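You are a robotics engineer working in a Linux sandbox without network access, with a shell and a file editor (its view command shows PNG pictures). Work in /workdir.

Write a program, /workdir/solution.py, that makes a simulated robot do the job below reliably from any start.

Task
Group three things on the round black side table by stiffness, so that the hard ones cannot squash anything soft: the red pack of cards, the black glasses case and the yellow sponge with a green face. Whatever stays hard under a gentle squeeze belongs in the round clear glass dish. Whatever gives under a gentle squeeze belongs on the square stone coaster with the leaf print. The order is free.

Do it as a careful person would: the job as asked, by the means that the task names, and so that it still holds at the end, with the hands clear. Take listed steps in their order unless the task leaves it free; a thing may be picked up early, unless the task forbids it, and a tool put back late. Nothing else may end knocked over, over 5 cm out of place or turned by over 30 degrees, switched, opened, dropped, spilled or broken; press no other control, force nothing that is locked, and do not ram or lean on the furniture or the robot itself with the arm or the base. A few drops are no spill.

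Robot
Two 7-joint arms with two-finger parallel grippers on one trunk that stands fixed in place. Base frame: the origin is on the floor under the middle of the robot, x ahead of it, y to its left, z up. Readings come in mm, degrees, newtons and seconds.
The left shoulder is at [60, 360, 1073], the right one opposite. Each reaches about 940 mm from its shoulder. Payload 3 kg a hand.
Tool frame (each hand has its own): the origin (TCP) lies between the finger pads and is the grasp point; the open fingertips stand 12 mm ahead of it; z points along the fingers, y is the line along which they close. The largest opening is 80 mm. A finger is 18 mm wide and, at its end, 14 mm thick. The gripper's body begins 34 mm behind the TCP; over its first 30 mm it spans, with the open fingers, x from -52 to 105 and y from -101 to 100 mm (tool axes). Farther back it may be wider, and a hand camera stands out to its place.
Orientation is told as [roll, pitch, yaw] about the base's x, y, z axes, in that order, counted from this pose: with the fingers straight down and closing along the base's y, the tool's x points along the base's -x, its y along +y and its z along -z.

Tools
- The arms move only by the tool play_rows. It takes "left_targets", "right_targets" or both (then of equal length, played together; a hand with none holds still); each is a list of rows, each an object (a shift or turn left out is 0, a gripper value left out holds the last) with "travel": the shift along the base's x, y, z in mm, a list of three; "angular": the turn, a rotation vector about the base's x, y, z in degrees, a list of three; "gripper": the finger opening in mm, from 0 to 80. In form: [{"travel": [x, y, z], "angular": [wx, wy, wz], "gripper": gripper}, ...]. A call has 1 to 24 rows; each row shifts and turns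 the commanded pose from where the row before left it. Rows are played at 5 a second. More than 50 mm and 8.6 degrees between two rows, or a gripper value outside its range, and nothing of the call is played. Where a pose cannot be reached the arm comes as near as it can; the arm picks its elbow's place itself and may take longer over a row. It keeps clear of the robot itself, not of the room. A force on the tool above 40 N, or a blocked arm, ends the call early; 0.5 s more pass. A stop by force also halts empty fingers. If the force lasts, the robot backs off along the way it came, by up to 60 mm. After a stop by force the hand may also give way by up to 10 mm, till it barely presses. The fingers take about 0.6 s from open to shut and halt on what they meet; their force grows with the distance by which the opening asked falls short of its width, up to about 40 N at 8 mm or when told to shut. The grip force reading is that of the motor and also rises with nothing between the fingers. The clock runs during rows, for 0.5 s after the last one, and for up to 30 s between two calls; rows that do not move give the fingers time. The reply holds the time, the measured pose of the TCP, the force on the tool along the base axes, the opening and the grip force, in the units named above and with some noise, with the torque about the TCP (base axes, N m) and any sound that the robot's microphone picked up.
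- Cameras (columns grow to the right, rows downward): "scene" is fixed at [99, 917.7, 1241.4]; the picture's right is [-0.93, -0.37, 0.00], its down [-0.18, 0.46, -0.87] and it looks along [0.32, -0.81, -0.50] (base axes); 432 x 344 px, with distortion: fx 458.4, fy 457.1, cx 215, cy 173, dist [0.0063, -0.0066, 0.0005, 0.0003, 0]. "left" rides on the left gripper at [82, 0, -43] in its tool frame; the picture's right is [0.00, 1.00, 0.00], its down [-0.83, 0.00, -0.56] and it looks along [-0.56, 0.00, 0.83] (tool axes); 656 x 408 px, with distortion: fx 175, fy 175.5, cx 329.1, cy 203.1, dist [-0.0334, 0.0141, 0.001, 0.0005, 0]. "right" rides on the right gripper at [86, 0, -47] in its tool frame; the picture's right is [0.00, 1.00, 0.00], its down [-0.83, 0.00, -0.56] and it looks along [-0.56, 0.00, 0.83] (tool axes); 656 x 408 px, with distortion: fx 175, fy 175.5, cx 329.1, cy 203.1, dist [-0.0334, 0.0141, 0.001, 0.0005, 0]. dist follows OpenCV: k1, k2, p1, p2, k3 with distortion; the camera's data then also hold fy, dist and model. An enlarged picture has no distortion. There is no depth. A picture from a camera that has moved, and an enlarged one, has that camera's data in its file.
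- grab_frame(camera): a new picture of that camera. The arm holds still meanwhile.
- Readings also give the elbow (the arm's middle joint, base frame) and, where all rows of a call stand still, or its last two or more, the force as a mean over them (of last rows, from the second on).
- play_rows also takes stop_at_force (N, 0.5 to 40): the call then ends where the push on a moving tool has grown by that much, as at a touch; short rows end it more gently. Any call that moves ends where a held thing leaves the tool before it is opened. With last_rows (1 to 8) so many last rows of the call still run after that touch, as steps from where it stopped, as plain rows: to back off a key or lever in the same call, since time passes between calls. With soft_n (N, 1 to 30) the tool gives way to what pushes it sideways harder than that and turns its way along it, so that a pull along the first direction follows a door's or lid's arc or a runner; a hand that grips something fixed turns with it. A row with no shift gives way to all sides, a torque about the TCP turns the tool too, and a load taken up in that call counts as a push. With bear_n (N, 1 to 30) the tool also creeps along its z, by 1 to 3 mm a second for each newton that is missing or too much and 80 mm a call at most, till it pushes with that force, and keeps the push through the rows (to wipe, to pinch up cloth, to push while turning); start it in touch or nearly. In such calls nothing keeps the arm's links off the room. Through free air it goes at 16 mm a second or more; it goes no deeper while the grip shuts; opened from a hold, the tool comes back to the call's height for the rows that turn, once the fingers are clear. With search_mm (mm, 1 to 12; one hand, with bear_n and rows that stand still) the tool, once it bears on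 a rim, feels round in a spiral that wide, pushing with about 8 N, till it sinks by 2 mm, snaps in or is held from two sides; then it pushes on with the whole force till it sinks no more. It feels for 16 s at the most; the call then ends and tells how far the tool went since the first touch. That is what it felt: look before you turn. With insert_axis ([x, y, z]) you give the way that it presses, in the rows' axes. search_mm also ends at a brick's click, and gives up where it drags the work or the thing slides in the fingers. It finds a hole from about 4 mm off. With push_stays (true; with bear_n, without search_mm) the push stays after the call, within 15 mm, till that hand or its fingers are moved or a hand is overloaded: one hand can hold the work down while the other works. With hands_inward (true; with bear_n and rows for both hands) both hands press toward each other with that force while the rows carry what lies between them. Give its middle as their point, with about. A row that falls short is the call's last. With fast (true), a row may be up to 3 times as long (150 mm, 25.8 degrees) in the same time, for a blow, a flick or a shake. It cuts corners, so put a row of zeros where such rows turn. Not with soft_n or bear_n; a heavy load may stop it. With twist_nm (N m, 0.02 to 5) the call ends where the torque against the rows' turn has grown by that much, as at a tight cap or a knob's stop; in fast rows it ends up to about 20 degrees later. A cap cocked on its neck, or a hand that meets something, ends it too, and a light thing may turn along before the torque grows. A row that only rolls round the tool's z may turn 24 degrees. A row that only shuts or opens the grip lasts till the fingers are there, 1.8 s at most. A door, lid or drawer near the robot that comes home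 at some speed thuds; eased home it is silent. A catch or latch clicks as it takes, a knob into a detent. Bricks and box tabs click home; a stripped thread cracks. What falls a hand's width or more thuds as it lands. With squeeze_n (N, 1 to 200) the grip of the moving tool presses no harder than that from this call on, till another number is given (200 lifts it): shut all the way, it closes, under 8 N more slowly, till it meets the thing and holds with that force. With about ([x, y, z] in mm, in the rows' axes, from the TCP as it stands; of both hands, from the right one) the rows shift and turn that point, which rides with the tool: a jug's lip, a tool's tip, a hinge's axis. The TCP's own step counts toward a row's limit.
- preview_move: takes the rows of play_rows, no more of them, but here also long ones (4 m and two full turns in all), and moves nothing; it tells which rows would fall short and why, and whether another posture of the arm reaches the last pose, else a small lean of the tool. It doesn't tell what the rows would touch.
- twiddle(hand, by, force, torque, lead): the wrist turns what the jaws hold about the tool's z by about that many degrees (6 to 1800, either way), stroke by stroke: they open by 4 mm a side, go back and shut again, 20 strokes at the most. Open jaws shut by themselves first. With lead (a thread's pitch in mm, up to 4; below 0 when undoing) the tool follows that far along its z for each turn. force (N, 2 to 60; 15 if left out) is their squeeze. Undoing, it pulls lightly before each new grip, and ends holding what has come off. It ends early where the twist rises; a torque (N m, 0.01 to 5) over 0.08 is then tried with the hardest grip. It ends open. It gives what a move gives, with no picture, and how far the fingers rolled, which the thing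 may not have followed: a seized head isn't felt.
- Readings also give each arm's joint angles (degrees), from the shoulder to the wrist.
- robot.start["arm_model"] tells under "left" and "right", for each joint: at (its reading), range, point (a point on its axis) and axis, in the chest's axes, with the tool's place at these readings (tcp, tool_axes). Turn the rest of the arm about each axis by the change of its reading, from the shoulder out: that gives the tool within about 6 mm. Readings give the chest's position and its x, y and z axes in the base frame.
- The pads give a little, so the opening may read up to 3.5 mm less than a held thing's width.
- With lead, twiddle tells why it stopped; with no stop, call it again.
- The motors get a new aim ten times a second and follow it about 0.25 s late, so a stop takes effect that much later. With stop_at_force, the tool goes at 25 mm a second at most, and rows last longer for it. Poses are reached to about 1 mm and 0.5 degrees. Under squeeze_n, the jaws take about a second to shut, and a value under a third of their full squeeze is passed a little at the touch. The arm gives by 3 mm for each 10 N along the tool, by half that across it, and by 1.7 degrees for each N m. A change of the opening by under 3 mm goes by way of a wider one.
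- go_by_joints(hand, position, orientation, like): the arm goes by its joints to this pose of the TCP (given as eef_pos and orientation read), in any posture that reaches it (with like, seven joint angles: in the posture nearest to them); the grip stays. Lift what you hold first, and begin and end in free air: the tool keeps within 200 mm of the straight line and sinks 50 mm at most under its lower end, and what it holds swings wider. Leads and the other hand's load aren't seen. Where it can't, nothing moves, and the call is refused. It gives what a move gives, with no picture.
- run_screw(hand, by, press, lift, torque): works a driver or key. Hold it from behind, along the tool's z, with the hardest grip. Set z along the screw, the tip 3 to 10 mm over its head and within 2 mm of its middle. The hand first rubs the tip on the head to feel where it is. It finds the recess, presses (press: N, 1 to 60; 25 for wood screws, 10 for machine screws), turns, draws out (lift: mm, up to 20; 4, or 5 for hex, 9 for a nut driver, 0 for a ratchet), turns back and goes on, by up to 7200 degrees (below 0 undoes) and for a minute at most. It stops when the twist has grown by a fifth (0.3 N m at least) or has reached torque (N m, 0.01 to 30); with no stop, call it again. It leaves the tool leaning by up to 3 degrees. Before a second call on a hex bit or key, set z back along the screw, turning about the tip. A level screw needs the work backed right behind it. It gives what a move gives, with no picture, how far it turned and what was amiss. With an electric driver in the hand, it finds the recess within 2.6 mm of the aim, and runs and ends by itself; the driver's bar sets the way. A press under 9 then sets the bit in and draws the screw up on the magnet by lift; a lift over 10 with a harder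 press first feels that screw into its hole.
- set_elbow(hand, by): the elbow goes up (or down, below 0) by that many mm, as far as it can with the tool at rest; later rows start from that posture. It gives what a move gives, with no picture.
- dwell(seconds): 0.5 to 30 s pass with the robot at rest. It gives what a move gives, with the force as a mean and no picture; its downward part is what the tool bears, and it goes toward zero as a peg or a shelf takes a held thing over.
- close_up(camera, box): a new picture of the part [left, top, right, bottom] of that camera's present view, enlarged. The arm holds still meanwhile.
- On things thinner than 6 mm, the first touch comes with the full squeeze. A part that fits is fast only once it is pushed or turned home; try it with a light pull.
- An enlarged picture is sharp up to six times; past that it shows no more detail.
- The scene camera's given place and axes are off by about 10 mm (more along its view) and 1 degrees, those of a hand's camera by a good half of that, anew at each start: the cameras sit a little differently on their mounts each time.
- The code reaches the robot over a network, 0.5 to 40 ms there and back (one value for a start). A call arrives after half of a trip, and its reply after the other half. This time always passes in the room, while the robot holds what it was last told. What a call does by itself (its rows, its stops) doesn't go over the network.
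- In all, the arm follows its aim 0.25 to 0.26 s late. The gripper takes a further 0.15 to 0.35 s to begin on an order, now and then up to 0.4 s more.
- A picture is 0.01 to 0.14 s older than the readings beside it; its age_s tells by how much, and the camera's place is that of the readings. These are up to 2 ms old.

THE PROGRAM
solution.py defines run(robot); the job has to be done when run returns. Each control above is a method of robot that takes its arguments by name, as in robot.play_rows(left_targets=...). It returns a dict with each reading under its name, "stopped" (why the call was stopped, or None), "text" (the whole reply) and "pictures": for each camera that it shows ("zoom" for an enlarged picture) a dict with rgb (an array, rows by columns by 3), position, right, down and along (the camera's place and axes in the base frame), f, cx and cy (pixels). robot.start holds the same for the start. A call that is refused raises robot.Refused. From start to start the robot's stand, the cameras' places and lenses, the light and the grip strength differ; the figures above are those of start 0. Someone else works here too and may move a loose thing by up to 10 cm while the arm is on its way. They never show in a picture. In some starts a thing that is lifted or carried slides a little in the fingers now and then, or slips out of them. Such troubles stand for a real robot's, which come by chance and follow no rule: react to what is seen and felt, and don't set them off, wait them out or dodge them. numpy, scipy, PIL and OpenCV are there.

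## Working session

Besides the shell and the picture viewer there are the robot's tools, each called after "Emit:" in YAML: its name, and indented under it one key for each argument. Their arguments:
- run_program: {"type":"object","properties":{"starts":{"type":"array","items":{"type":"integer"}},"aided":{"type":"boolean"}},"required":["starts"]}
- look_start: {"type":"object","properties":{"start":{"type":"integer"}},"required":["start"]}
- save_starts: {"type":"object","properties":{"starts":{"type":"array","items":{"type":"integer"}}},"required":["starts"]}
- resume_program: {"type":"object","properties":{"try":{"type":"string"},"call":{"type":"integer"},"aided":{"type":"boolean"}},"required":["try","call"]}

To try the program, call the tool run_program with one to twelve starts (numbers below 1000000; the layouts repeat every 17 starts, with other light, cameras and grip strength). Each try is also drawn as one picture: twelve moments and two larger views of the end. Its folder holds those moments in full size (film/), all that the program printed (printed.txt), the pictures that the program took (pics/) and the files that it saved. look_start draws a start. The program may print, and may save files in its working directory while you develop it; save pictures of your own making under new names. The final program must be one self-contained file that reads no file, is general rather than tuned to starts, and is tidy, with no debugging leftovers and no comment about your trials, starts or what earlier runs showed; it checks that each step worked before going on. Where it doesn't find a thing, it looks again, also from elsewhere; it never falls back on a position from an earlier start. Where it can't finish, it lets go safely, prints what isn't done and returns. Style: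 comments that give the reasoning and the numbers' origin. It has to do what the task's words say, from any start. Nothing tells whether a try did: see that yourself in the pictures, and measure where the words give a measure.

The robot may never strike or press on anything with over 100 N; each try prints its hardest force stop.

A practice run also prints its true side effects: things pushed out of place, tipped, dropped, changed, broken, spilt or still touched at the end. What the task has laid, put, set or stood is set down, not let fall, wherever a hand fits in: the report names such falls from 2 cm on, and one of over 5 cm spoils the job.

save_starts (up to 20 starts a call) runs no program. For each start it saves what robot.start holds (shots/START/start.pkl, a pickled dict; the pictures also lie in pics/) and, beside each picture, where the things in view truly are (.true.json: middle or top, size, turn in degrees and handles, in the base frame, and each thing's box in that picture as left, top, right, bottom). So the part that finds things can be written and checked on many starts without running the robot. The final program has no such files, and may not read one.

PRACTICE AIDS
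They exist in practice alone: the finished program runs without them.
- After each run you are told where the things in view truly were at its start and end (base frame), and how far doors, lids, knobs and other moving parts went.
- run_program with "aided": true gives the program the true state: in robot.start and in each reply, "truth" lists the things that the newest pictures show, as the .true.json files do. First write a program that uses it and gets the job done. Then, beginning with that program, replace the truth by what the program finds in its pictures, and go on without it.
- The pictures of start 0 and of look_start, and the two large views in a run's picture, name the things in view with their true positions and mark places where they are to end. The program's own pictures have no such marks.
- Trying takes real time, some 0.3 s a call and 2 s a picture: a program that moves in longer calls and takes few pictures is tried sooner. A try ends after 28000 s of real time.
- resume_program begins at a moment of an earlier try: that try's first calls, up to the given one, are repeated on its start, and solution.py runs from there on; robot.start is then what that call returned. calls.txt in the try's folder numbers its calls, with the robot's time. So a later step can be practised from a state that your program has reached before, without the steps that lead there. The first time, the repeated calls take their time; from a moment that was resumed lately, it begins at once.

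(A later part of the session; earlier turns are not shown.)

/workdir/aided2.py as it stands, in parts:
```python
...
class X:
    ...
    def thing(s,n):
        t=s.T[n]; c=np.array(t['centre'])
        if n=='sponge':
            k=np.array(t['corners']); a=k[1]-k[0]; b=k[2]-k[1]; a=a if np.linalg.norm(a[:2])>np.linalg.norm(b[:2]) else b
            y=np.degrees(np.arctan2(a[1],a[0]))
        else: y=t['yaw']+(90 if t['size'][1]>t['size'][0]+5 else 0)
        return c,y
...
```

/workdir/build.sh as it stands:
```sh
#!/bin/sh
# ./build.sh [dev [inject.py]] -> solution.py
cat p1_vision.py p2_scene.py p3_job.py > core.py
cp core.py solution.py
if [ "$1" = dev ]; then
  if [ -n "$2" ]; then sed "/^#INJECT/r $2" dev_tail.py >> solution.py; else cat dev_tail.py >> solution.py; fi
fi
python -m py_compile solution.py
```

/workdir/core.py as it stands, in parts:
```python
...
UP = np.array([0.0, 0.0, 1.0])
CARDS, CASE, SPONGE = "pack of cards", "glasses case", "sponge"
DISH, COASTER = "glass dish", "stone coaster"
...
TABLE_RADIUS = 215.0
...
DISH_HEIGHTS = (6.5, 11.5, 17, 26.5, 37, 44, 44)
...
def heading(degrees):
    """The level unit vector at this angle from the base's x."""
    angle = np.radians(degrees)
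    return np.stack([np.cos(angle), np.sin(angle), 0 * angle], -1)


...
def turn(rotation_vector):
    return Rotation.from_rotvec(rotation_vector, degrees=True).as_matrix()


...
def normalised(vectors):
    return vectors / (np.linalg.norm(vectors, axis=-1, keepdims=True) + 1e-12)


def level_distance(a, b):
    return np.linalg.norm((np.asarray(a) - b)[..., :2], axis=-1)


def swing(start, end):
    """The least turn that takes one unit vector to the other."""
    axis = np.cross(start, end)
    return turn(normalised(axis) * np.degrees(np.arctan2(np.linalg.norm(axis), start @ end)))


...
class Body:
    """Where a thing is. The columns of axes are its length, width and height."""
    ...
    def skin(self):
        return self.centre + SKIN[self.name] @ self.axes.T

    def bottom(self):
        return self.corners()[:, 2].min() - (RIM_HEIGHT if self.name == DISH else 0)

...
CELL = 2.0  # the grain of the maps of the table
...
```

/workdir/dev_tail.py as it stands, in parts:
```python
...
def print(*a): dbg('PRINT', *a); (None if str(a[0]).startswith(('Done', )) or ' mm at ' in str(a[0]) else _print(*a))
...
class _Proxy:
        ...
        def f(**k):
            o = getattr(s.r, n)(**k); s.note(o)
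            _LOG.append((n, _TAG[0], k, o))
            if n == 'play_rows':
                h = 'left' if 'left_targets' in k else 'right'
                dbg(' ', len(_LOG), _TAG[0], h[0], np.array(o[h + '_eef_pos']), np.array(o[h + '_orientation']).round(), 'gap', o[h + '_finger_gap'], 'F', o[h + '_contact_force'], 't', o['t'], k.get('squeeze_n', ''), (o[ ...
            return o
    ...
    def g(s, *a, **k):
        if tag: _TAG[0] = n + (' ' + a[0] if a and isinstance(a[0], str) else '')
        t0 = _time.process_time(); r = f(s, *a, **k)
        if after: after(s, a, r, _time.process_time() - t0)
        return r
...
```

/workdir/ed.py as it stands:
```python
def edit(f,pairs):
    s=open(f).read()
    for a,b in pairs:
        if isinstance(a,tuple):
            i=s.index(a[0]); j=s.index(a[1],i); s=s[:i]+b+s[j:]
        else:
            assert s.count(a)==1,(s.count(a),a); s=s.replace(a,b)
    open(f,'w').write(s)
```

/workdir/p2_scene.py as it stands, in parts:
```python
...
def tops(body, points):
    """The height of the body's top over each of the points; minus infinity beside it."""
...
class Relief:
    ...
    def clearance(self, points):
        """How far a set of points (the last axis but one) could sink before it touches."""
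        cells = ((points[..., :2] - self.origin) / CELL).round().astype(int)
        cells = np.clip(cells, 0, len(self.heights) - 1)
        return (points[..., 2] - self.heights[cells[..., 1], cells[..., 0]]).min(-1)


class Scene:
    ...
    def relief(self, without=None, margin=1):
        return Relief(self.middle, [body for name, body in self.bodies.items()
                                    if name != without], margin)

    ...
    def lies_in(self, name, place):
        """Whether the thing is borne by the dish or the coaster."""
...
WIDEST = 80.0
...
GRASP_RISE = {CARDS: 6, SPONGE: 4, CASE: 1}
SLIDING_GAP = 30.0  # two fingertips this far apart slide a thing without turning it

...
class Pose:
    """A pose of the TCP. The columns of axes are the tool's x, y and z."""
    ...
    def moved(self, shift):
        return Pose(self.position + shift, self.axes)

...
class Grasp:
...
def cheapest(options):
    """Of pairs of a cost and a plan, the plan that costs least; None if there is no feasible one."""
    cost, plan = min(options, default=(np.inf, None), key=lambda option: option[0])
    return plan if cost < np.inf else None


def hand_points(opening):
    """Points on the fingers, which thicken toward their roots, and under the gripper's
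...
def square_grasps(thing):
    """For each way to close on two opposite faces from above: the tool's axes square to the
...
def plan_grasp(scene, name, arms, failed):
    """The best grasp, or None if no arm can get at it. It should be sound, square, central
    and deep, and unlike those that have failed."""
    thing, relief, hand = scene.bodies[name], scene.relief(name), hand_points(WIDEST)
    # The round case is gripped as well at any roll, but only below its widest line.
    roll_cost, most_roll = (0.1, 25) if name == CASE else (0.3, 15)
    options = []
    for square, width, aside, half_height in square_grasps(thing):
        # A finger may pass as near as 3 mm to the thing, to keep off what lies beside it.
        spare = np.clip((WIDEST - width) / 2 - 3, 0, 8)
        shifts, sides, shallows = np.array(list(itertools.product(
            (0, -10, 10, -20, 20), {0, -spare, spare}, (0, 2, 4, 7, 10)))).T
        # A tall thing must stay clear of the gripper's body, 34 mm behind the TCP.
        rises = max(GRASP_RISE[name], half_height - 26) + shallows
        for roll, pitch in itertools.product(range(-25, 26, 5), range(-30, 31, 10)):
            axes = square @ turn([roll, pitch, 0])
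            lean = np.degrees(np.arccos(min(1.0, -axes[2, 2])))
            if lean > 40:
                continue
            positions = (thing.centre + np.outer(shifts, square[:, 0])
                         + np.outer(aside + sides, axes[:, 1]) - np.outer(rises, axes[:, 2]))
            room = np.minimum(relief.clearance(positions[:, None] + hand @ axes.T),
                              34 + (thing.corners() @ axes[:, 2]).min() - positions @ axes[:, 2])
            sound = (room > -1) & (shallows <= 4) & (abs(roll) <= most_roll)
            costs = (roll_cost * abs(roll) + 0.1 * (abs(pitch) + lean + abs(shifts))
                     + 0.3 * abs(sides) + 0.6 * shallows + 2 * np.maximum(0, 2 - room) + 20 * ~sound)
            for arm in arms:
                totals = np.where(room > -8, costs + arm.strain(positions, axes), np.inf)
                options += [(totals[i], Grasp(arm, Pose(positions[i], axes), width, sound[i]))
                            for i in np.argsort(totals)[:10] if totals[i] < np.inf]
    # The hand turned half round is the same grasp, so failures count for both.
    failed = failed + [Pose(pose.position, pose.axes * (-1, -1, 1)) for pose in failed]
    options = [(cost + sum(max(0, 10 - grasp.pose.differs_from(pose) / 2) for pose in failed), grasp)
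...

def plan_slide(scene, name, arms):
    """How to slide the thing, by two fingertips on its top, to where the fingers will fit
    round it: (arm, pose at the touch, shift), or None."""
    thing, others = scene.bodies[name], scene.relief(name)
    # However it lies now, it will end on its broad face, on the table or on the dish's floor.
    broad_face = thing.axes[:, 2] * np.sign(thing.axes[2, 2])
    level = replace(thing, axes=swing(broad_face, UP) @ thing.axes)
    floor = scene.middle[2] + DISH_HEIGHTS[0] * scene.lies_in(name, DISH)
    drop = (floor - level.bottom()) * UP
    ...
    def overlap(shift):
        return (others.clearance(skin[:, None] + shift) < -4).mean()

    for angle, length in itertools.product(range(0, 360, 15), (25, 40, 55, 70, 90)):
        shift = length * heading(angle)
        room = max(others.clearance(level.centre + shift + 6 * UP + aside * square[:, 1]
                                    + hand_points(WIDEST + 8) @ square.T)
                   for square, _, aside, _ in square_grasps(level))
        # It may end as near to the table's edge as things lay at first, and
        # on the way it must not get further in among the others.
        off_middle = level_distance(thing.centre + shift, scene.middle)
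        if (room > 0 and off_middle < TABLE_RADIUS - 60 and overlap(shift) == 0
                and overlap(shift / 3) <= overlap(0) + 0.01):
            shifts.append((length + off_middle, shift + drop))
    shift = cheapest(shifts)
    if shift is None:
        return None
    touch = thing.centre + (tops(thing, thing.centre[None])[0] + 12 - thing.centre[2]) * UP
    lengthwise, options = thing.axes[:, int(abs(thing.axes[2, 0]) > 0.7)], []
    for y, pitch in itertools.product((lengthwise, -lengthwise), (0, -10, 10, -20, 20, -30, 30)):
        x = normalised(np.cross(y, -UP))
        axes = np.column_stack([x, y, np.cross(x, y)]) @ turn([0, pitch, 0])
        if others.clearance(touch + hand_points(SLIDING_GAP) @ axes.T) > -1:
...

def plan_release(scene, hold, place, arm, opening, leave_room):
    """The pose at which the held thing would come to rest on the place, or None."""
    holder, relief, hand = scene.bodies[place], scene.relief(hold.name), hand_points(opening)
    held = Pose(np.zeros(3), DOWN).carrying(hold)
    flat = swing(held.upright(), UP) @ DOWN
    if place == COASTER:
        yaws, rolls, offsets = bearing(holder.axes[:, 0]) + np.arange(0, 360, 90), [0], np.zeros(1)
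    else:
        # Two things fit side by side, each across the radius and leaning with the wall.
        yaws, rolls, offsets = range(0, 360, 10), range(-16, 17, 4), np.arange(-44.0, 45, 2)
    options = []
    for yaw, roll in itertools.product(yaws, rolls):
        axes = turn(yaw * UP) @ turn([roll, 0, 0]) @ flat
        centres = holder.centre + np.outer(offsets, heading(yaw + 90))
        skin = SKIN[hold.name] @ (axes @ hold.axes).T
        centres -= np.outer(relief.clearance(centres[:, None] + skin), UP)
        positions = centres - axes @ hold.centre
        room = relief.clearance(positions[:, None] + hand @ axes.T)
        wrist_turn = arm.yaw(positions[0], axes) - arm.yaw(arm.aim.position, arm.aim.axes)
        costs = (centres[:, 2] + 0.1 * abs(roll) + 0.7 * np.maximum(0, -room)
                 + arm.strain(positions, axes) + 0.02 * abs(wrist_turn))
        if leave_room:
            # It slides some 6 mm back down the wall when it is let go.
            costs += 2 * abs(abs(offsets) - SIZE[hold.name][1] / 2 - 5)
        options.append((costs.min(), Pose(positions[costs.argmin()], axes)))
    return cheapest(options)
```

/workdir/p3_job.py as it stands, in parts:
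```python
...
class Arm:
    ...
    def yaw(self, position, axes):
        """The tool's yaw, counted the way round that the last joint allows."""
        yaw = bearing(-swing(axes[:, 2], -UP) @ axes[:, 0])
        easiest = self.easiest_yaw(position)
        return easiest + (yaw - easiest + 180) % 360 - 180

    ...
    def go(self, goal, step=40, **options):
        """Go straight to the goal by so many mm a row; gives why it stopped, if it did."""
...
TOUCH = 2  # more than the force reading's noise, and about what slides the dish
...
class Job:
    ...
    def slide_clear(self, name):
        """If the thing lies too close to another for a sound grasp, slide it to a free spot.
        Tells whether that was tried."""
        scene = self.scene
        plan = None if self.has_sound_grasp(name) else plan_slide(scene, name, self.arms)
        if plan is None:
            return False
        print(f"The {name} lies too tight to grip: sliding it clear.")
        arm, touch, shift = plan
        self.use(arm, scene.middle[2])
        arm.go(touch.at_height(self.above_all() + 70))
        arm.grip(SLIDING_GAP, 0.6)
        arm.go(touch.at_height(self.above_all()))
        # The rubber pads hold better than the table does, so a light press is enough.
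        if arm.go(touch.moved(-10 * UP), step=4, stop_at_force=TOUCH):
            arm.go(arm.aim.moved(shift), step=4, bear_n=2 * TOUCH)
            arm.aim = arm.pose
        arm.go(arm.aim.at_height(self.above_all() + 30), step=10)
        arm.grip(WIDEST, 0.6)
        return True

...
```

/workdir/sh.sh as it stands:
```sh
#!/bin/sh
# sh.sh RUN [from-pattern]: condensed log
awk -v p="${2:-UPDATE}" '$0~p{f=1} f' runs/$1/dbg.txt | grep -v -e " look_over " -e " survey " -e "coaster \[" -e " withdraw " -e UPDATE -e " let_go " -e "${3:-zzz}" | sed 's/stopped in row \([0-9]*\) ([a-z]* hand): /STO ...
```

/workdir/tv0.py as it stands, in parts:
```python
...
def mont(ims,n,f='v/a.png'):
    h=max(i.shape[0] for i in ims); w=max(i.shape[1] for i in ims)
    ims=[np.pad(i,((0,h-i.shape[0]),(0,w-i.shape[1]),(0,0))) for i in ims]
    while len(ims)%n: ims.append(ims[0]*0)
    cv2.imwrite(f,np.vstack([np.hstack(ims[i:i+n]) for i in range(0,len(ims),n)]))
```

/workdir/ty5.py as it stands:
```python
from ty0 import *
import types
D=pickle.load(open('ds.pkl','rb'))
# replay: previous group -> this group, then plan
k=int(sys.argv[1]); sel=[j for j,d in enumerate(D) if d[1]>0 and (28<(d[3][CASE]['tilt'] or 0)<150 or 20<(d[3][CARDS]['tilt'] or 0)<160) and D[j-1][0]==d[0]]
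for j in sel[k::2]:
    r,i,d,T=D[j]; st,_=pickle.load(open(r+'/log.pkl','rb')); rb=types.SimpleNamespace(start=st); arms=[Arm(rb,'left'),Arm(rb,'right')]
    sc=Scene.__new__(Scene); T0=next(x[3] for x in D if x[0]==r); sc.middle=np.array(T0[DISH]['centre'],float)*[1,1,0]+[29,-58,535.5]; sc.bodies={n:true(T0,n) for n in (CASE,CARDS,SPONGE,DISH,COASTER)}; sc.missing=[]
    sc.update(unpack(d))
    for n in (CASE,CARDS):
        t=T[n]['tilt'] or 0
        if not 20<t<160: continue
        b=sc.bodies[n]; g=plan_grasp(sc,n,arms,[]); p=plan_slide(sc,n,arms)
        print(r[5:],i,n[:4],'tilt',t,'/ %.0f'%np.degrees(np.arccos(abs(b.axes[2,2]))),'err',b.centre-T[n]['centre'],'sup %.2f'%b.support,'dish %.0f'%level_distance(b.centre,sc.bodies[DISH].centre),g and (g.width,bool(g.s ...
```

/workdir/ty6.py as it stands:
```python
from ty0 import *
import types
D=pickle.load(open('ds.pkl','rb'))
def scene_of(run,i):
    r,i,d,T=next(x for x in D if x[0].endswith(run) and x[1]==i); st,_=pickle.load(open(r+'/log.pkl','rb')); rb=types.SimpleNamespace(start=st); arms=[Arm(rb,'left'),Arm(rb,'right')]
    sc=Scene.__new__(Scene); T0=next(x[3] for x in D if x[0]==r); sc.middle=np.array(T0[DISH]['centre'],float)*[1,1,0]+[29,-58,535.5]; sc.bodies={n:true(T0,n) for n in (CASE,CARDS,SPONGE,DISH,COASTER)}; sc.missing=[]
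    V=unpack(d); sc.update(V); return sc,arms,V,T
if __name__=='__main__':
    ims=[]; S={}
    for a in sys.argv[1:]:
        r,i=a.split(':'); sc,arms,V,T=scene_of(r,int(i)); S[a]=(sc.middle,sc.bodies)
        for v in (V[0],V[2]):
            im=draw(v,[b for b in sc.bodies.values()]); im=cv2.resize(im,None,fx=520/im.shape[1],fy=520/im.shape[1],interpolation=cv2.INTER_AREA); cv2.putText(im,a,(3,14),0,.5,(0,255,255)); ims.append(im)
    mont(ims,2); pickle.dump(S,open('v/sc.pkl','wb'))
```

View /workdir/v/a.png

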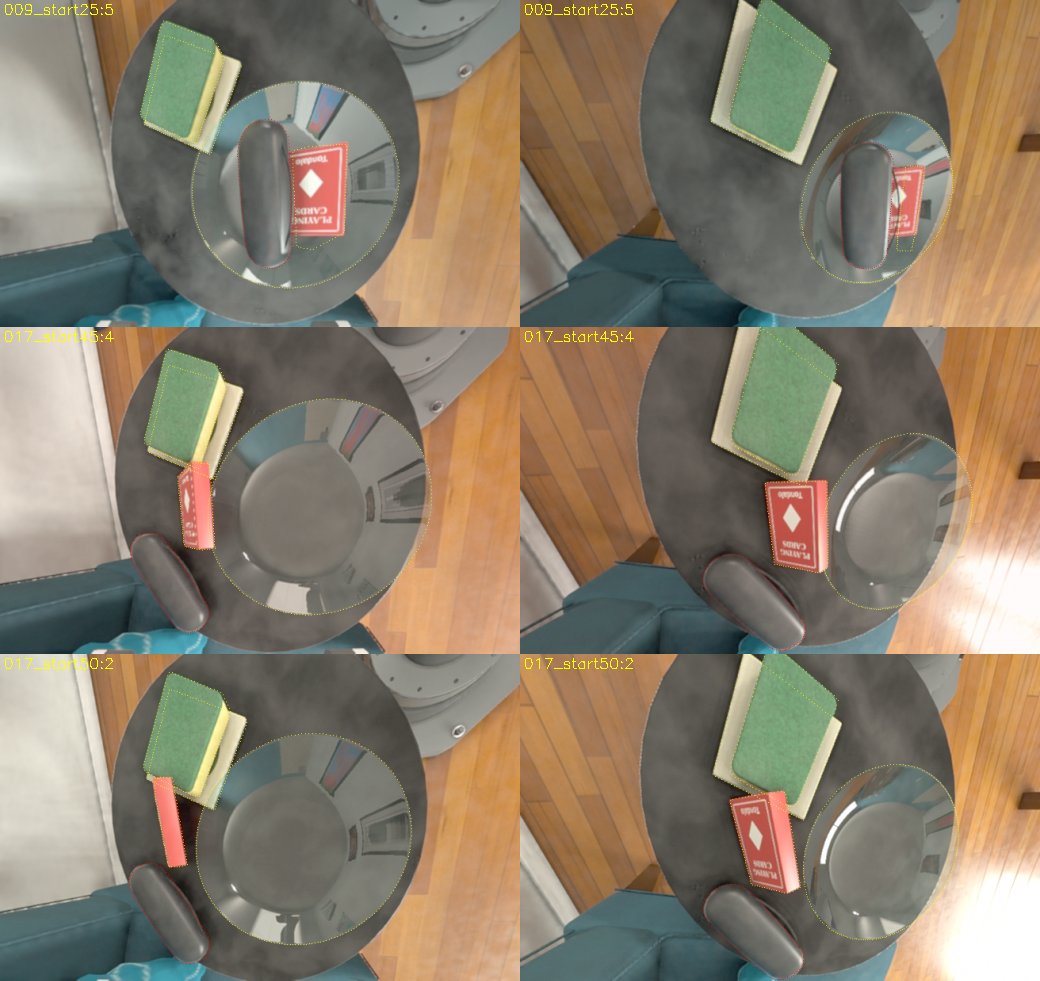

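```bash
cd /workdir && export OMP_NUM_THREADS=1 && python - <<'E'
from ed import edit
edit('p2_scene.py',[
('''    roll_cost, most_roll = (0.1, 25) if name == CASE else (0.3, 15)
''','''    roll_cost = 0.1 if name == CASE else 0.3
'''),
('''            sound = (room > -1) & (shallows <= 4) & (abs(roll) <= most_roll)
''','''            # On a flat-sided thing a roll lifts one pad; it should keep 8 mm of the side.
            lifted = 0 if name == CASE else width / 2 * np.sin(np.radians(abs(roll)))
            sound = (room > -1) & (shallows <= 4) & (half_height + 12 - rises - lifted >= 8)
'''),
(('''        # It may end as near to the table's edge''','''    shift = cheapest(shifts)'''),'''        # It may end as near to the table's edge as things lay at first. On the way it must not
        # get further in among the others, and at the end only a corner may brush them.
        # For a thing that leans it is gain enough to lie flat.
        off_middle = level_distance(thing.centre + shift, scene.middle)
        if ((room > 0 or broad_face[2] < 0.9) and off_middle < TABLE_RADIUS - 60
                and overlap(shift) < 0.02 and overlap(shift / 3) <= overlap(0) + 0.01):
            cost = length + off_middle + 2000 * overlap(shift) + 50 * (room <= 0)
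            shifts.append((cost, shift + drop))
'''),
])
E
./build.sh && cat > ty7.py <<'E'
from ty6 import *
for a in sys.argv[1:]:
    r,i=a.split(':'); sc,arms,V,T=scene_of(r,int(i)); n=CARDS
    b=sc.bodies[n]; g=plan_grasp(sc,n,arms,[]); p=plan_slide(sc,n,arms); f=b.axes[:,2]*np.sign(b.axes[2,2])
    print(a,b.centre,'downhill',(normalised(f[:2])*10).round(),'tilt %.0f'%np.degrees(np.arccos(f[2])),g and (g.width,bool(g.sound)),p and p[2].round(),flush=True)
E
python ty7.py 017_start45:2 017_start45:4 017_start45:5 017_start45:6 & python ty7.py 017_start50:2 017_start50:3 017_start54:3 009_start27:2; wait; for r in 45 50 54 53 55 51 49; do echo $r $(grep -A4 "INJECT drop" runs/017_start$r/dbg.txt | grep -e " 25 *$" | awk '{print $1, $3}'); done
```

```text
017_start45:2 [578.6  22.8 567.2] downhill [ 7. -7.] tilt 49 (18.5, False) [ 35. -61. -22.]
017_start50:2 [617.2 -33.5 569. ] downhill [ 8. -7.] tilt 56 (18.5, False) [ 28. -48. -24.]
017_start45:4 [572.3  38.9 565.9] downhill [ 7. -7.] tilt 45 (66.5, False) None
017_start50:3 [621.7 -17.4 550.6] downhill [8. 6.] tilt 5 (66.5, False) None
017_start45:5 [583.7  31.3 547.5] downhill [ 2. 10.] tilt 2 None None
017_start54:3 [548.1 -15.3 565.1] downhill [ 7. -7.] tilt 41 (66.5, False) [ 35. -61. -20.]
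009_start27:2 [572.3  84.1 569.7] downhill [10. -3.] tilt 25 (66.5, False) None
017_start45:6 [583.5  31.3 548.7] downhill [ 8. -7.] tilt 6 (66.5, False) [ 20. -35.  -4.]
45 65 pack 199 pack
50 65 pack 120 pack 214 glasses
54 64 pack 91 pack 118 pack
53 92 glasses
55 90 glasses
51 131 glasses
49 64 pack 132 glasses
```

```bash
cd /workdir && export OMP_NUM_THREADS=1 && cat > ty8.py <<'E'
from ty6 import *
ims=[]
for a in sys.argv[1:]:
    r,i=a.split(':'); scene,arms,V,T=scene_of(r,int(i)); name=CARDS
    thing, others = scene.bodies[name], scene.relief(name)
    broad_face = thing.axes[:, 2] * np.sign(thing.axes[2, 2])
    level = replace(thing, axes=swing(broad_face, UP) @ thing.axes)
    floor = scene.middle[2] + DISH_HEIGHTS[0] * scene.lies_in(name, DISH)
    drop = (floor - level.bottom()) * UP
    level = replace(level, centre=level.centre + drop); skin=level.skin()
    ov=lambda s:(others.clearance(skin[:, None] + s) < -4).mean()
    R=[]
    for angle, length in itertools.product(range(0, 360, 15), (25, 40, 55, 70, 90)):
        shift = length * heading(angle)
        room = max(others.clearance(level.centre + shift + 6 * UP + aside * square[:, 1] + hand_points(WIDEST + 8) @ square.T) for square, _, aside, _ in square_grasps(level))
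        R.append((angle,length,room,level_distance(thing.centre + shift, scene.middle),100*ov(shift),100*ov(shift/3)))
    R=np.array(R); R=R[R[:,3]<170]; print(a,'ov0 %.1f'%(100*ov(0))); print(R[np.argsort(R[:,4])[:5]])
    h=np.clip((others.heights-scene.middle[2])*4,0,255).astype(np.uint8); im=cv2.cvtColor(h,cv2.COLOR_GRAY2BGR)
    for p in ((skin[:,:2]-others.origin)/CELL).round().astype(int): im[p[1],p[0]]=(0,0,255)
    cv2.circle(im,(im.shape[1]//2,im.shape[0]//2),100,(0,255,0)); ims.append(cv2.resize(im[60:-60,60:-60][::-1],None,fx=1.6,fy=1.6))
mont(ims,4)
E
python ty8.py 017_start45:4 017_start45:5 017_start50:3 009_start27:2
```

```text
017_start45:4 ov0 21.3
[[300.   90.    3.2 136.2   3.3   5.6]
 [300.   25.  -40.7  71.9   4.4  12. ]
 [315.   25.  -40.7  72.7   5.1  12. ]
 [285.   90.    3.2 132.7   6.4   8.5]
 [300.   70.    3.2 116.4   6.4   3.3]]
017_start45:5 ov0 5.1
[[285.   90.    3.3 144.6   1.5   6.2]
 [285.   55.    3.3 111.    2.6   4.4]
 [285.   70.    3.3 125.3   3.3   5.4]
 [285.   25.  -40.7  83.    4.9   3. ]
 [300.   90.    3.3 149.1   5.2   7.9]]
017_start50:3 ov0 16.1
[[300.   90.    3.3 161.4   0.    8. ]
 [285.   90.    3.3 157.8   0.3   6.9]
 [285.   70.    3.3 138.3   2.5   6.9]
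 [300.   70.    3.3 141.5   3.3   7.2]
 [285.   55.    3.3 123.8   3.9   5.9]]
009_start27:2 ov0 23.1
[[ 45.   25.  -33.7  67.9  20.2  21.3]
 [285.   25.  -33.7  24.6  22.3  22.1]
 [300.   90.  -21.9  53.4  23.9  33. ]
 [ 15.   90.  -28.7 111.9  24.6  33.8]
 [ 30.   25.  -33.7  64.1  24.9  20.7]]
```

View /workdir/v/a.png

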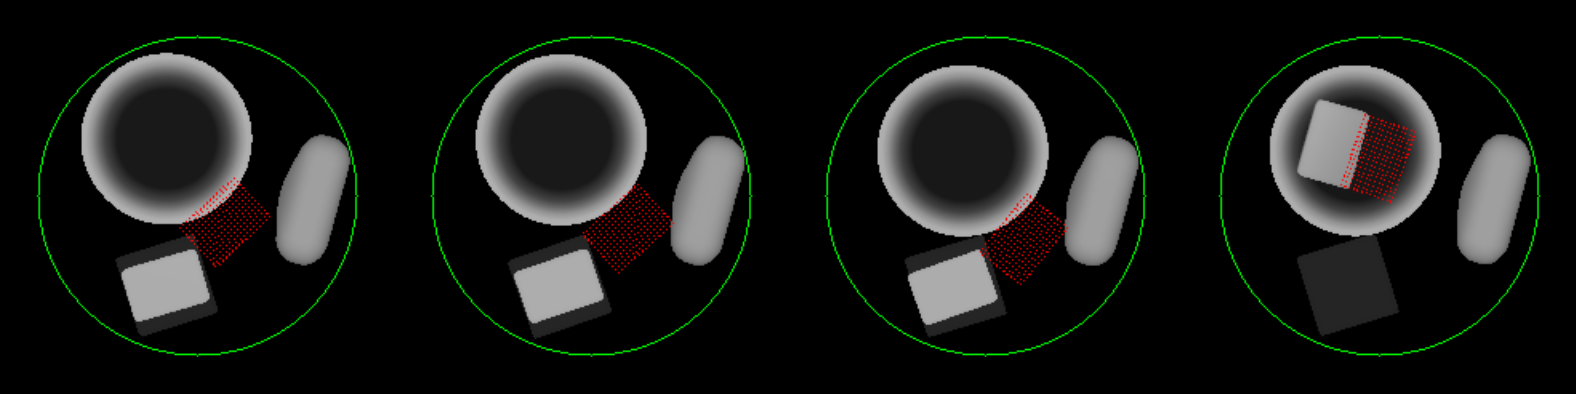

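```bash
cd /workdir && export OMP_NUM_THREADS=1 && python - <<'E'
from ed import edit
edit('p2_scene.py',[
('SLIDING_GAP = 30.0  # two fingertips this far apart slide a thing without turning it','SLIDING_GAP = 30.0  # two fingertips this far apart steer a thing as they slide it'),
(('def plan_slide(','def plan_release('),'''def free_spot(scene, name):
    """The shift and the turn that would slide the thing to where the fingers fit round it,
    or None."""
    thing, others, hand = scene.bodies[name], scene.relief(name), hand_points(WIDEST + 8)
    # However it lies now, it will end on its broad face, on the table or on the dish's floor.
    broad_face = thing.axes[:, 2] * np.sign(thing.axes[2, 2])
    level = replace(thing, axes=swing(broad_face, UP) @ thing.axes)
    drop = (scene.middle[2] + DISH_HEIGHTS[0] * scene.lies_in(name, DISH) - level.bottom()) * UP

    def slid(shift, angle):
        return Body(name, level.centre + drop + shift, turn(angle * UP) @ level.axes)

    def overlap(body):
        return (others.clearance(body.skin()[:, None]) < -4).mean()

    options, overlap_now = [], overlap(slid(0, 0))
    for way, length, angle in itertools.product(range(0, 360, 15), (25, 40, 55, 70, 90),
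                                                (0, -20, 20, -40, 40)):
        shift = length * heading(way)
        end = slid(shift, angle)
        off_middle = level_distance(end.centre, scene.middle)
        # It may end as near to the table's edge as things lay at first. On the way it must not
        # get further in among the others, and at the end only a corner may brush them.
        if (off_middle > TABLE_RADIUS - 60 or overlap(end) > 0.02
                or overlap(slid(shift / 3, angle / 3)) > overlap_now + 0.01):
            continue
        room = max(others.clearance(end.centre + 6 * UP + aside * square[:, 1] + hand @ square.T)
                   for square, _, aside, _ in square_grasps(end))
        if room > 0 or broad_face[2] < 0.9:  # for a thing that leans it is gain enough to lie flat
            cost = length + off_middle + abs(angle) / 2 + 2000 * overlap(end) + 100 * (room <= 0)
            options.append((cost, (shift + drop, turn(angle * UP))))
    return cheapest(options)


def plan_slide(scene, name, arms):
    """How to slide the thing to a free spot by two fingertips on its top:
    (arm, pose at the touch, pose at the end), or None."""
    thing, others, spot = scene.bodies[name], scene.relief(name), free_spot(scene, name)
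    if spot is None:
        return None
    shift, twist = spot
    position = thing.centre + (tops(thing, thing.centre[None])[0] + 12 - thing.centre[2]) * UP
    lengthwise, options = thing.axes[:, int(abs(thing.axes[2, 0]) > 0.7)], []
    for y, pitch in itertools.product((lengthwise, -lengthwise), (0, -10, 10, -20, 20, -30, 30)):
        x = normalised(np.cross(y, -UP))
        touch = Pose(position, np.column_stack([x, y, np.cross(x, y)]) @ turn([0, pitch, 0]))
        ends = (touch, Pose(position + shift, twist @ touch.axes))
        if all(others.clearance(pose.position + hand_points(SLIDING_GAP) @ pose.axes.T) > -1
               for pose in ends):
            for arm in arms:
                strain = max(arm.strain(pose.position[None], pose.axes)[0] for pose in ends)
                # The wrist must get from the one to the other without passing its stop.
                if np.ptp([arm.yaw(pose.position, pose.axes) for pose in ends]) < 90:
                    options.append((0.1 * abs(pitch) + strain, (arm, *ends)))
    return cheapest(options)


'''),
])
edit('p3_job.py',[
('arm, touch, shift = plan','arm, touch, end = plan'),
('arm.go(arm.aim.moved(shift), step=4, bear_n=2 * TOUCH)','arm.go(end.moved(arm.aim.position - touch.position), step=4, bear_n=2 * TOUCH)'),
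])
E
./build.sh && sed -i 's/p and p\[2\].round()/p and ((p[2].position-p[1].position).round(),turn_between(p[1].axes,p[2].axes)[2].round())/' ty7.py ty5.py && (python ty7.py 017_start45:2 017_start45:4 017_start45:5 017_start45:6 & python ty7.py 017_start50:2 017_start50:3 017_start54:3 ; wait); ./build.sh dev
```

```text
017_start50:2 [617.2 -33.5 569. ] downhill [ 8. -7.] tilt 56 (18.5, False) (array([ 20., -35., -24.]), np.float64(-20.0))
017_start45:2 [578.6  22.8 567.2] downhill [ 7. -7.] tilt 49 (18.5, False) (array([ 35., -61., -22.]), np.float64(-0.0))
017_start50:3 [621.7 -17.4 550.6] downhill [8. 6.] tilt 5 (66.5, False) (array([ 18., -68.,  -6.]), np.float64(-40.0))
017_start45:4 [572.3  38.9 565.9] downhill [ 7. -7.] tilt 45 (66.5, False) (array([ 20., -35., -21.]), np.float64(40.0))
017_start54:3 [548.1 -15.3 565.1] downhill [ 7. -7.] tilt 41 (66.5, False) (array([ 35., -61., -20.]), np.float64(0.0))
017_start45:5 [583.7  31.3 547.5] downhill [ 2. 10.] tilt 2 None (array([ 10., -39.,  -3.]), np.float64(-20.0))
017_start45:6 [583.5  31.3 548.7] downhill [ 8. -7.] tilt 6 (66.5, False) (array([24., -6., -4.]), np.float64(40.0))
```

Emit:
resume_program:
  try: "017_start45"
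  call: 66
  aided: true

```text
start 45: the program ran to its end; ended at 589 s after 214 calls; force stops 0; side effects: pack of cards was let fall 3 cm into its place; picture: runs/018_start45/film.png
truly, at the start (base frame, mm): sponge middle [508.0, 129.0, 557.0]; stone coaster middle [500.0, -40.0, 540.0], turned -163.0 degrees; pack of cards middle [619.0, -60.0, 544.0], turned -45.0 degrees; glass dish middle [508.0, 129.0, 557.0], turned -160.0 degrees; glasses case middle [682.0, 67.0, 555.0], turned -105.0 degrees
truly, at the end (base frame, mm): sponge middle [502.0, -40.0, 561.0]; stone coaster middle [500.0, -40.0, 540.0], turned -163.0 degrees; pack of cards middle [576.0, 25.0, 566.0], turned -45.0 degrees; glass dish middle [505.0, 133.0, 557.0], turned -161.0 degrees; glasses case middle [479.0, 132.0, 566.0], turned -92.0 degrees
The pack of cards lies too tight to grip: sliding it clear.
The pack of cards lies too tight to grip: sliding it clear.
The pack of cards lies too tight to grip: sliding it clear.
The pack of cards lies too tight to grip: sliding it clear.
The pack of cards lies too tight to grip: sliding it clear.
The pack of cards lies too tight to grip: sliding it clear.
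The pack of cards lies too tight to grip: sliding it clear.
The pack of cards lies too tight to grip: sliding it clear.
The pack of cards lies too tight to grip: sliding it clear.
The pack of cards lies too tight to grip: sliding it clear.
NOT DONE: the pack of cards has not been set down in its place.
```

Emit:
resume_program:
  try: "017_start50"
  call: 66
  aided: true

```text
start 50: the program ran to its end; ended at 334 s after 101 calls; force stops 0; side effects: none; picture: runs/019_start50/film.png
truly, at the start (base frame, mm): sponge middle [544.0, 94.0, 557.0]; stone coaster middle [535.0, -76.0, 540.0], turned -163.0 degrees; pack of cards middle [654.0, -95.0, 544.0], turned -45.0 degrees; glass dish middle [544.0, 94.0, 557.0], turned -160.0 degrees; glasses case middle [718.0, 32.0, 555.0], turned -105.0 degrees
truly, at the end (base frame, mm): sponge middle [537.0, -74.0, 561.0]; stone coaster middle [535.0, -76.0, 540.0], turned -163.0 degrees; pack of cards middle [573.0, 78.0, 574.0], turned -101.0 degrees; glass dish middle [542.0, 94.0, 557.0], turned -160.0 degrees; glasses case middle [515.0, 104.0, 567.0], turned -109.0 degrees
```

Emit:
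resume_program:
  try: "017_start53"
  call: 93
  aided: true

```text
start 53: the program ran to its end; ended at 471 s after 197 calls; force stops 0; side effects: none; picture: runs/020_start53/film.png
truly, at the start (base frame, mm): sponge middle [544.0, 94.0, 557.0]; stone coaster middle [535.0, -76.0, 540.0], turned -163.0 degrees; pack of cards middle [654.0, -95.0, 544.0], turned -45.0 degrees; glass dish middle [544.0, 94.0, 557.0], turned -160.0 degrees; glasses case middle [718.0, 32.0, 555.0], turned -105.0 degrees
truly, at the end (base frame, mm): sponge middle [536.0, -76.0, 561.0]; stone coaster middle [535.0, -76.0, 540.0], turned -163.0 degrees; pack of cards middle [562.0, 73.0, 556.0], turned -47.0 degrees; glass dish middle [541.0, 99.0, 557.0], turned -160.0 degrees; glasses case middle [515.0, 115.0, 571.0], turned -131.0 degrees
The pack of cards needs another try: no arm can get at it.
The pack of cards needs another try: no arm can get at it.
The pack of cards needs another try: no arm can get at it.
The pack of cards needs another try: no arm can get at it.
The pack of cards needs another try: no arm can get at it.
The pack of cards needs another try: no arm can get at it.
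The pack of cards needs another try: no arm can get at it.
The pack of cards needs another try: no arm can get at it.
The pack of cards needs another try: no arm can get at it.
The pack of cards needs another try: no arm can get at it.
NOT DONE: the pack of cards has not been set down in its place.
```

Emit:
resume_program:
  try: "017_start55"
  call: 91
  aided: true

```text
start 55: the program ran to its end; ended at 388 s after 121 calls; force stops 0; side effects: none; picture: runs/021_start55/film.png
truly, at the start (base frame, mm): sponge middle [508.0, 129.0, 557.0]; stone coaster middle [500.0, -40.0, 540.0], turned -163.0 degrees; pack of cards middle [619.0, -60.0, 544.0], turned -45.0 degrees; glass dish middle [508.0, 129.0, 557.0], turned -160.0 degrees; glasses case middle [682.0, 67.0, 555.0], turned -105.0 degrees
truly, at the end (base frame, mm): sponge middle [500.0, -38.0, 561.0]; stone coaster middle [500.0, -40.0, 540.0], turned -163.0 degrees; pack of cards middle [487.0, 155.0, 556.0], turned -48.0 degrees; glass dish middle [508.0, 129.0, 557.0], turned -161.0 degrees; glasses case middle [519.0, 116.0, 572.0], turned -139.0 degrees
The sponge needs another try: the arm didn't get there.
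```

```bash
cd /workdir && ./sh.sh 018_start45 "too tight" "sponge \[" | grep -v "glass dish\|case \[" | head -24; echo; ./sh.sh 019_start50 UPDATE "sponge \[" | grep -v "glass dish\|squeeze\| sponge " | head -60; grep -B3 "didn't get" runs/021_start55/dbg.txt | cut -c1-170
```

```text
PRINT The cards lies too tight to grip: sliding it clear.
 49 slide_clear cards r [578.7 22. 698.3] [ 1. -0. 133.] gap 80.2 F [-0.3, -0.2, 0.8] 
 50 slide_clear cards r [578.7 22. 698.3] [ 1. -0. 133.] gap 31.1 F [0.0, 0.4, 0.2] 
 51 slide_clear cards r [579.6 23.8 626.2] [ 0. -0. 133.] gap 30.2 F [0.0, -0.3, -0.4] 
 52 slide_clear cards r [579.4 22.6 603. ] [ 0. -0. 133.] gap 30.2 F [-0.2, -0.3, -0.6] STOP the force on the tool changed by as much a
 53 slide_clear cards r [622.5 -50.1 547.7] [ 1. -0. 132.] gap 30.3 F [-2.6, 2.3, 2.8] 
 54 slide_clear cards r [624. -52.4 547.4] [ 0. -0. 132.] gap 30.3 F [-3.3, 2.9, 5.2] 
 55 slide_clear cards r [624.2 -53.6 656.7] [ 1. -0. 132.] gap 30.3 F [-1.0, -0.2, -0.8] 
 56 slide_clear cards r [624.2 -53.6 656.8] [ 1. -0. 132.] gap 80.2 F [0.6, -0.1, 0.1] 
 cards [578.8 23.2 567.5] yaw 43 tilt 42 sup 0.77 ERR [0.8 0.2 1.5] true yaw -47.0 tilt 49
PRINT The cards lies too tight to grip: sliding it clear.
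 63 slide_clear cards r [579.9 20.4 697. ] [ 1. -0. 134.] gap 80.2 F [0.1, -0.7, -0.2] 
 64 slide_clear cards r [580. 20.5 697. ] [ 1. -0. 134.] gap 30.0 F [-0.5, -1.5, -0.7] 
 65 slide_clear cards r [581.2 22.1 627.3] [ 1. 0. 133.] gap 30.0 F [-1.3, 0.0, -0.3] 
 66 slide_clear cards r [578.8 22.3 602.5] [ 1. 0. 133.] gap 30.0 F [0.4, 0.1, -0.1] STOP the force on the tool changed by as much as w
 67 slide_clear cards r [621.5 -49.6 547.5] [ 0. -0. 133.] gap 29.9 F [-3.3, 2.6, 3.9] 
 68 slide_clear cards r [623.3 -52.6 547.4] [ 0. -0. 133.] gap 30.1 F [-2.2, 3.1, 3.5] 
 69 slide_clear cards r [623.7 -54.5 656.4] [ 0. -0. 133.] gap 30.1 F [-0.4, -0.5, 0.2] 
 70 slide_clear cards r [623.7 -54.5 656.3] [ 0. -0. 133.] gap 79.9 F [0.1, -0.1, 0.5] 
 cards [579.1 23.1 567.5] yaw 44 tilt 42 sup 0.75 ERR [1.1 0.1 1.5] true yaw -46.0 tilt 49
PRINT The cards lies too tight to grip: sliding it clear.
 77 slide_clear cards r [580.3 20.7 698. ] [ 1. -0. 135.] gap 79.9 F [-0.1, -0.2, -0.3] 
 78 slide_clear cards r [580.4 20.7 698. ] [ 1. -0. 135.] gap 29.6 F [0.2, 0.1, -0.5] 
 79 slide_clear cards r [580. 20.4 627.6] [ 1. -0. 134.] gap 29.6 F [-0.1, 0.8, -0.4] 

 cards [619.3 -33.1 569.7] yaw 49 tilt 35 sup 0.60 ERR [1.3 0.9 1.7] true yaw -41.0 tilt 58
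 case [719.1 29.3 557.6] yaw 75 tilt 0 sup 0.86 ERR [ 1.1 -2.7 2.6] true yaw -105.0 tilt 1
 35 set_down r [539.9 -85.3 566.8] [ 0. 0. 106.] gap 45.2 F [0.2, 1.2, 1.1] STOP the force on the tool changed by as much as was asked;
TOUCH early -1.2 planned [538.8 -85.7 568. ]
 cards [638.7 -43.5 569.8] yaw 51 tilt 3 sup 0.93 ERR [-0.3 -1.5 1.8] true yaw 57.0 tilt 90
 case [717.7 29.5 557.6] yaw 75 tilt 0 sup 0.75 ERR [-0.3 -2.5 2.6] true yaw -104.0 tilt 0
 47 approach cards r [641.6 -47.6 703. ] [ 4. -1. 51.] gap 80.0 F [0.3, 0.7, 0.1] 
 48 approach cards r [640.2 -46. 634.1] [ 3. -1. 51.] gap 80.0 F [-0.7, -0.9, -0.5] 
 50 approach cards r [640.3 -45. 634.1] [ 3. -0. 51.] gap 80.0 F [0.8, 0.1, 0.8] 
 51 approach cards r [639.1 -42.7 577.3] [ 3. -0. 51.] gap 80.0 F [-0.3, -0.1, 0.1] 
GRASP [638.5 -42.4 577. ] True cards [638.2 -42.1 569.8] yaw 51 tilt 3 sup 0.90 ERR [-0.8 -0.1 1.8] true yaw 57.0 tilt 90
PRINT The cards stays hard: 19 mm at 2 N, 19 mm at 8 N.
 56 transport cards r [638.2 -43.2 588.5] [ 3. -1. 51.] gap 19.1 F [-0.5, -0.4, 0.0] 
 57 transport cards r [638.4 -42.7 641.1] [ 3. -1. 51.] gap 19.1 F [0.2, 0.7, -1.0] 
 58 transport cards r [578.8 72.4 640.6] [ 8. -0. 60.] gap 19.1 F [-0.9, -0.9, -1.4] 
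 60 set_down r [578.4 73.1 583.7] [ 8. -0. 60.] gap 19.1 F [0.0, -0.4, 0.2] STOP the force on the tool changed by as much as was asked;
TOUCH early -1.3 planned [578.6 73.9 585. ]
 cards [574.7 77.1 575.7] yaw 60 tilt 2 sup 0.92 ERR [-0.3 -0.9 1.7] true yaw -177.0 tilt 90
 case [717.9 29.6 557.6] yaw 75 tilt 0 sup 0.86 ERR [-0.1 -2.4 2.6] true yaw -104.0 tilt 0
 72 approach case r [ 429.7 -362.8 851.4] [ 0. -0. 1.] gap 79.7 F [0.2, -0.4, 0.4] 
 73 approach case l [705.3 33.8 709.4] [ 5. 0. -105.] gap 80.2 F [-0.4, -0.2, -0.2] 
 74 approach case l [704.1 32.6 638.7] [ 5. -0. -105.] gap 80.2 F [0.5, -0.2, 0.8] 
 76 approach case l [706. 34.8 639.5] [ 5. -0. -105.] gap 80.2 F [0.7, -0.2, 0.0] 
 77 approach case l [712.2 33.9 558.2] [ 5. -0. -105.] gap 80.2 F [-0.9, -0.3, 0.7] 
GRASP [712.6 33.7 558. ] True case [719.4 31.9 557.6] yaw 75 tilt 0 sup 0.96 ERR [ 1.4 -0.1 2.6] true yaw -104.0 tilt 0
PRINT The case stays hard: 72 mm at 2 N, 71 mm at 8 N.
 82 transport case l [712.3 33.1 570.1] [ 5. 0. -105.] gap 69.3 F [0.0, 0.5, -0.2] 
 83 transport case l [712.5 33.9 648.6] [ 5. 0. -105.] gap 69.8 F [-0.7, 0.4, -1.2] 
 84 transport case l [509.1 106.5 648.8] [ 0. -0. -110.] gap 69.3 F [-0.6, 0.1, -1.4] 
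 86 set_down l [508.7 106.5 576.3] [ 0. -0. -110.] gap 69.3 F [0.7, -0.3, -1.0] STOP the force on the tool changed by as much as was as
TOUCH early -1.4 planned [509.4 106.1 577.7]
 cards [574.8 77.8 577.3] yaw 60 tilt 0 sup 0.90 ERR [ 1.8 -0.2 3.3] true yaw -101.0 tilt 90
 case [516.2 105.3 568.4] yaw -109 tilt 23 sup 0.95 ERR [1.2 1.3 1.4] true yaw -109.0 tilt 16
  50 approach sponge l [429.9 359.5 854.8] [-0.  0. -0.] gap 79.5 F [0.4, 0.4, 0.8] t 277.4  
  51 approach sponge r [499.8 -51.3 729.1] [-0. -3. 16.] gap 79.6 F [-0.5, 0.2, -0.3] t 280.2  
  52 approach sponge r [499.5 -45.6 642.1] [ 1. -1. 17.] gap 79.6 F [-0.1, -0.3, -0.7] t 281.5  
PRINT The sponge needs another try: the arm didn't get there.
```

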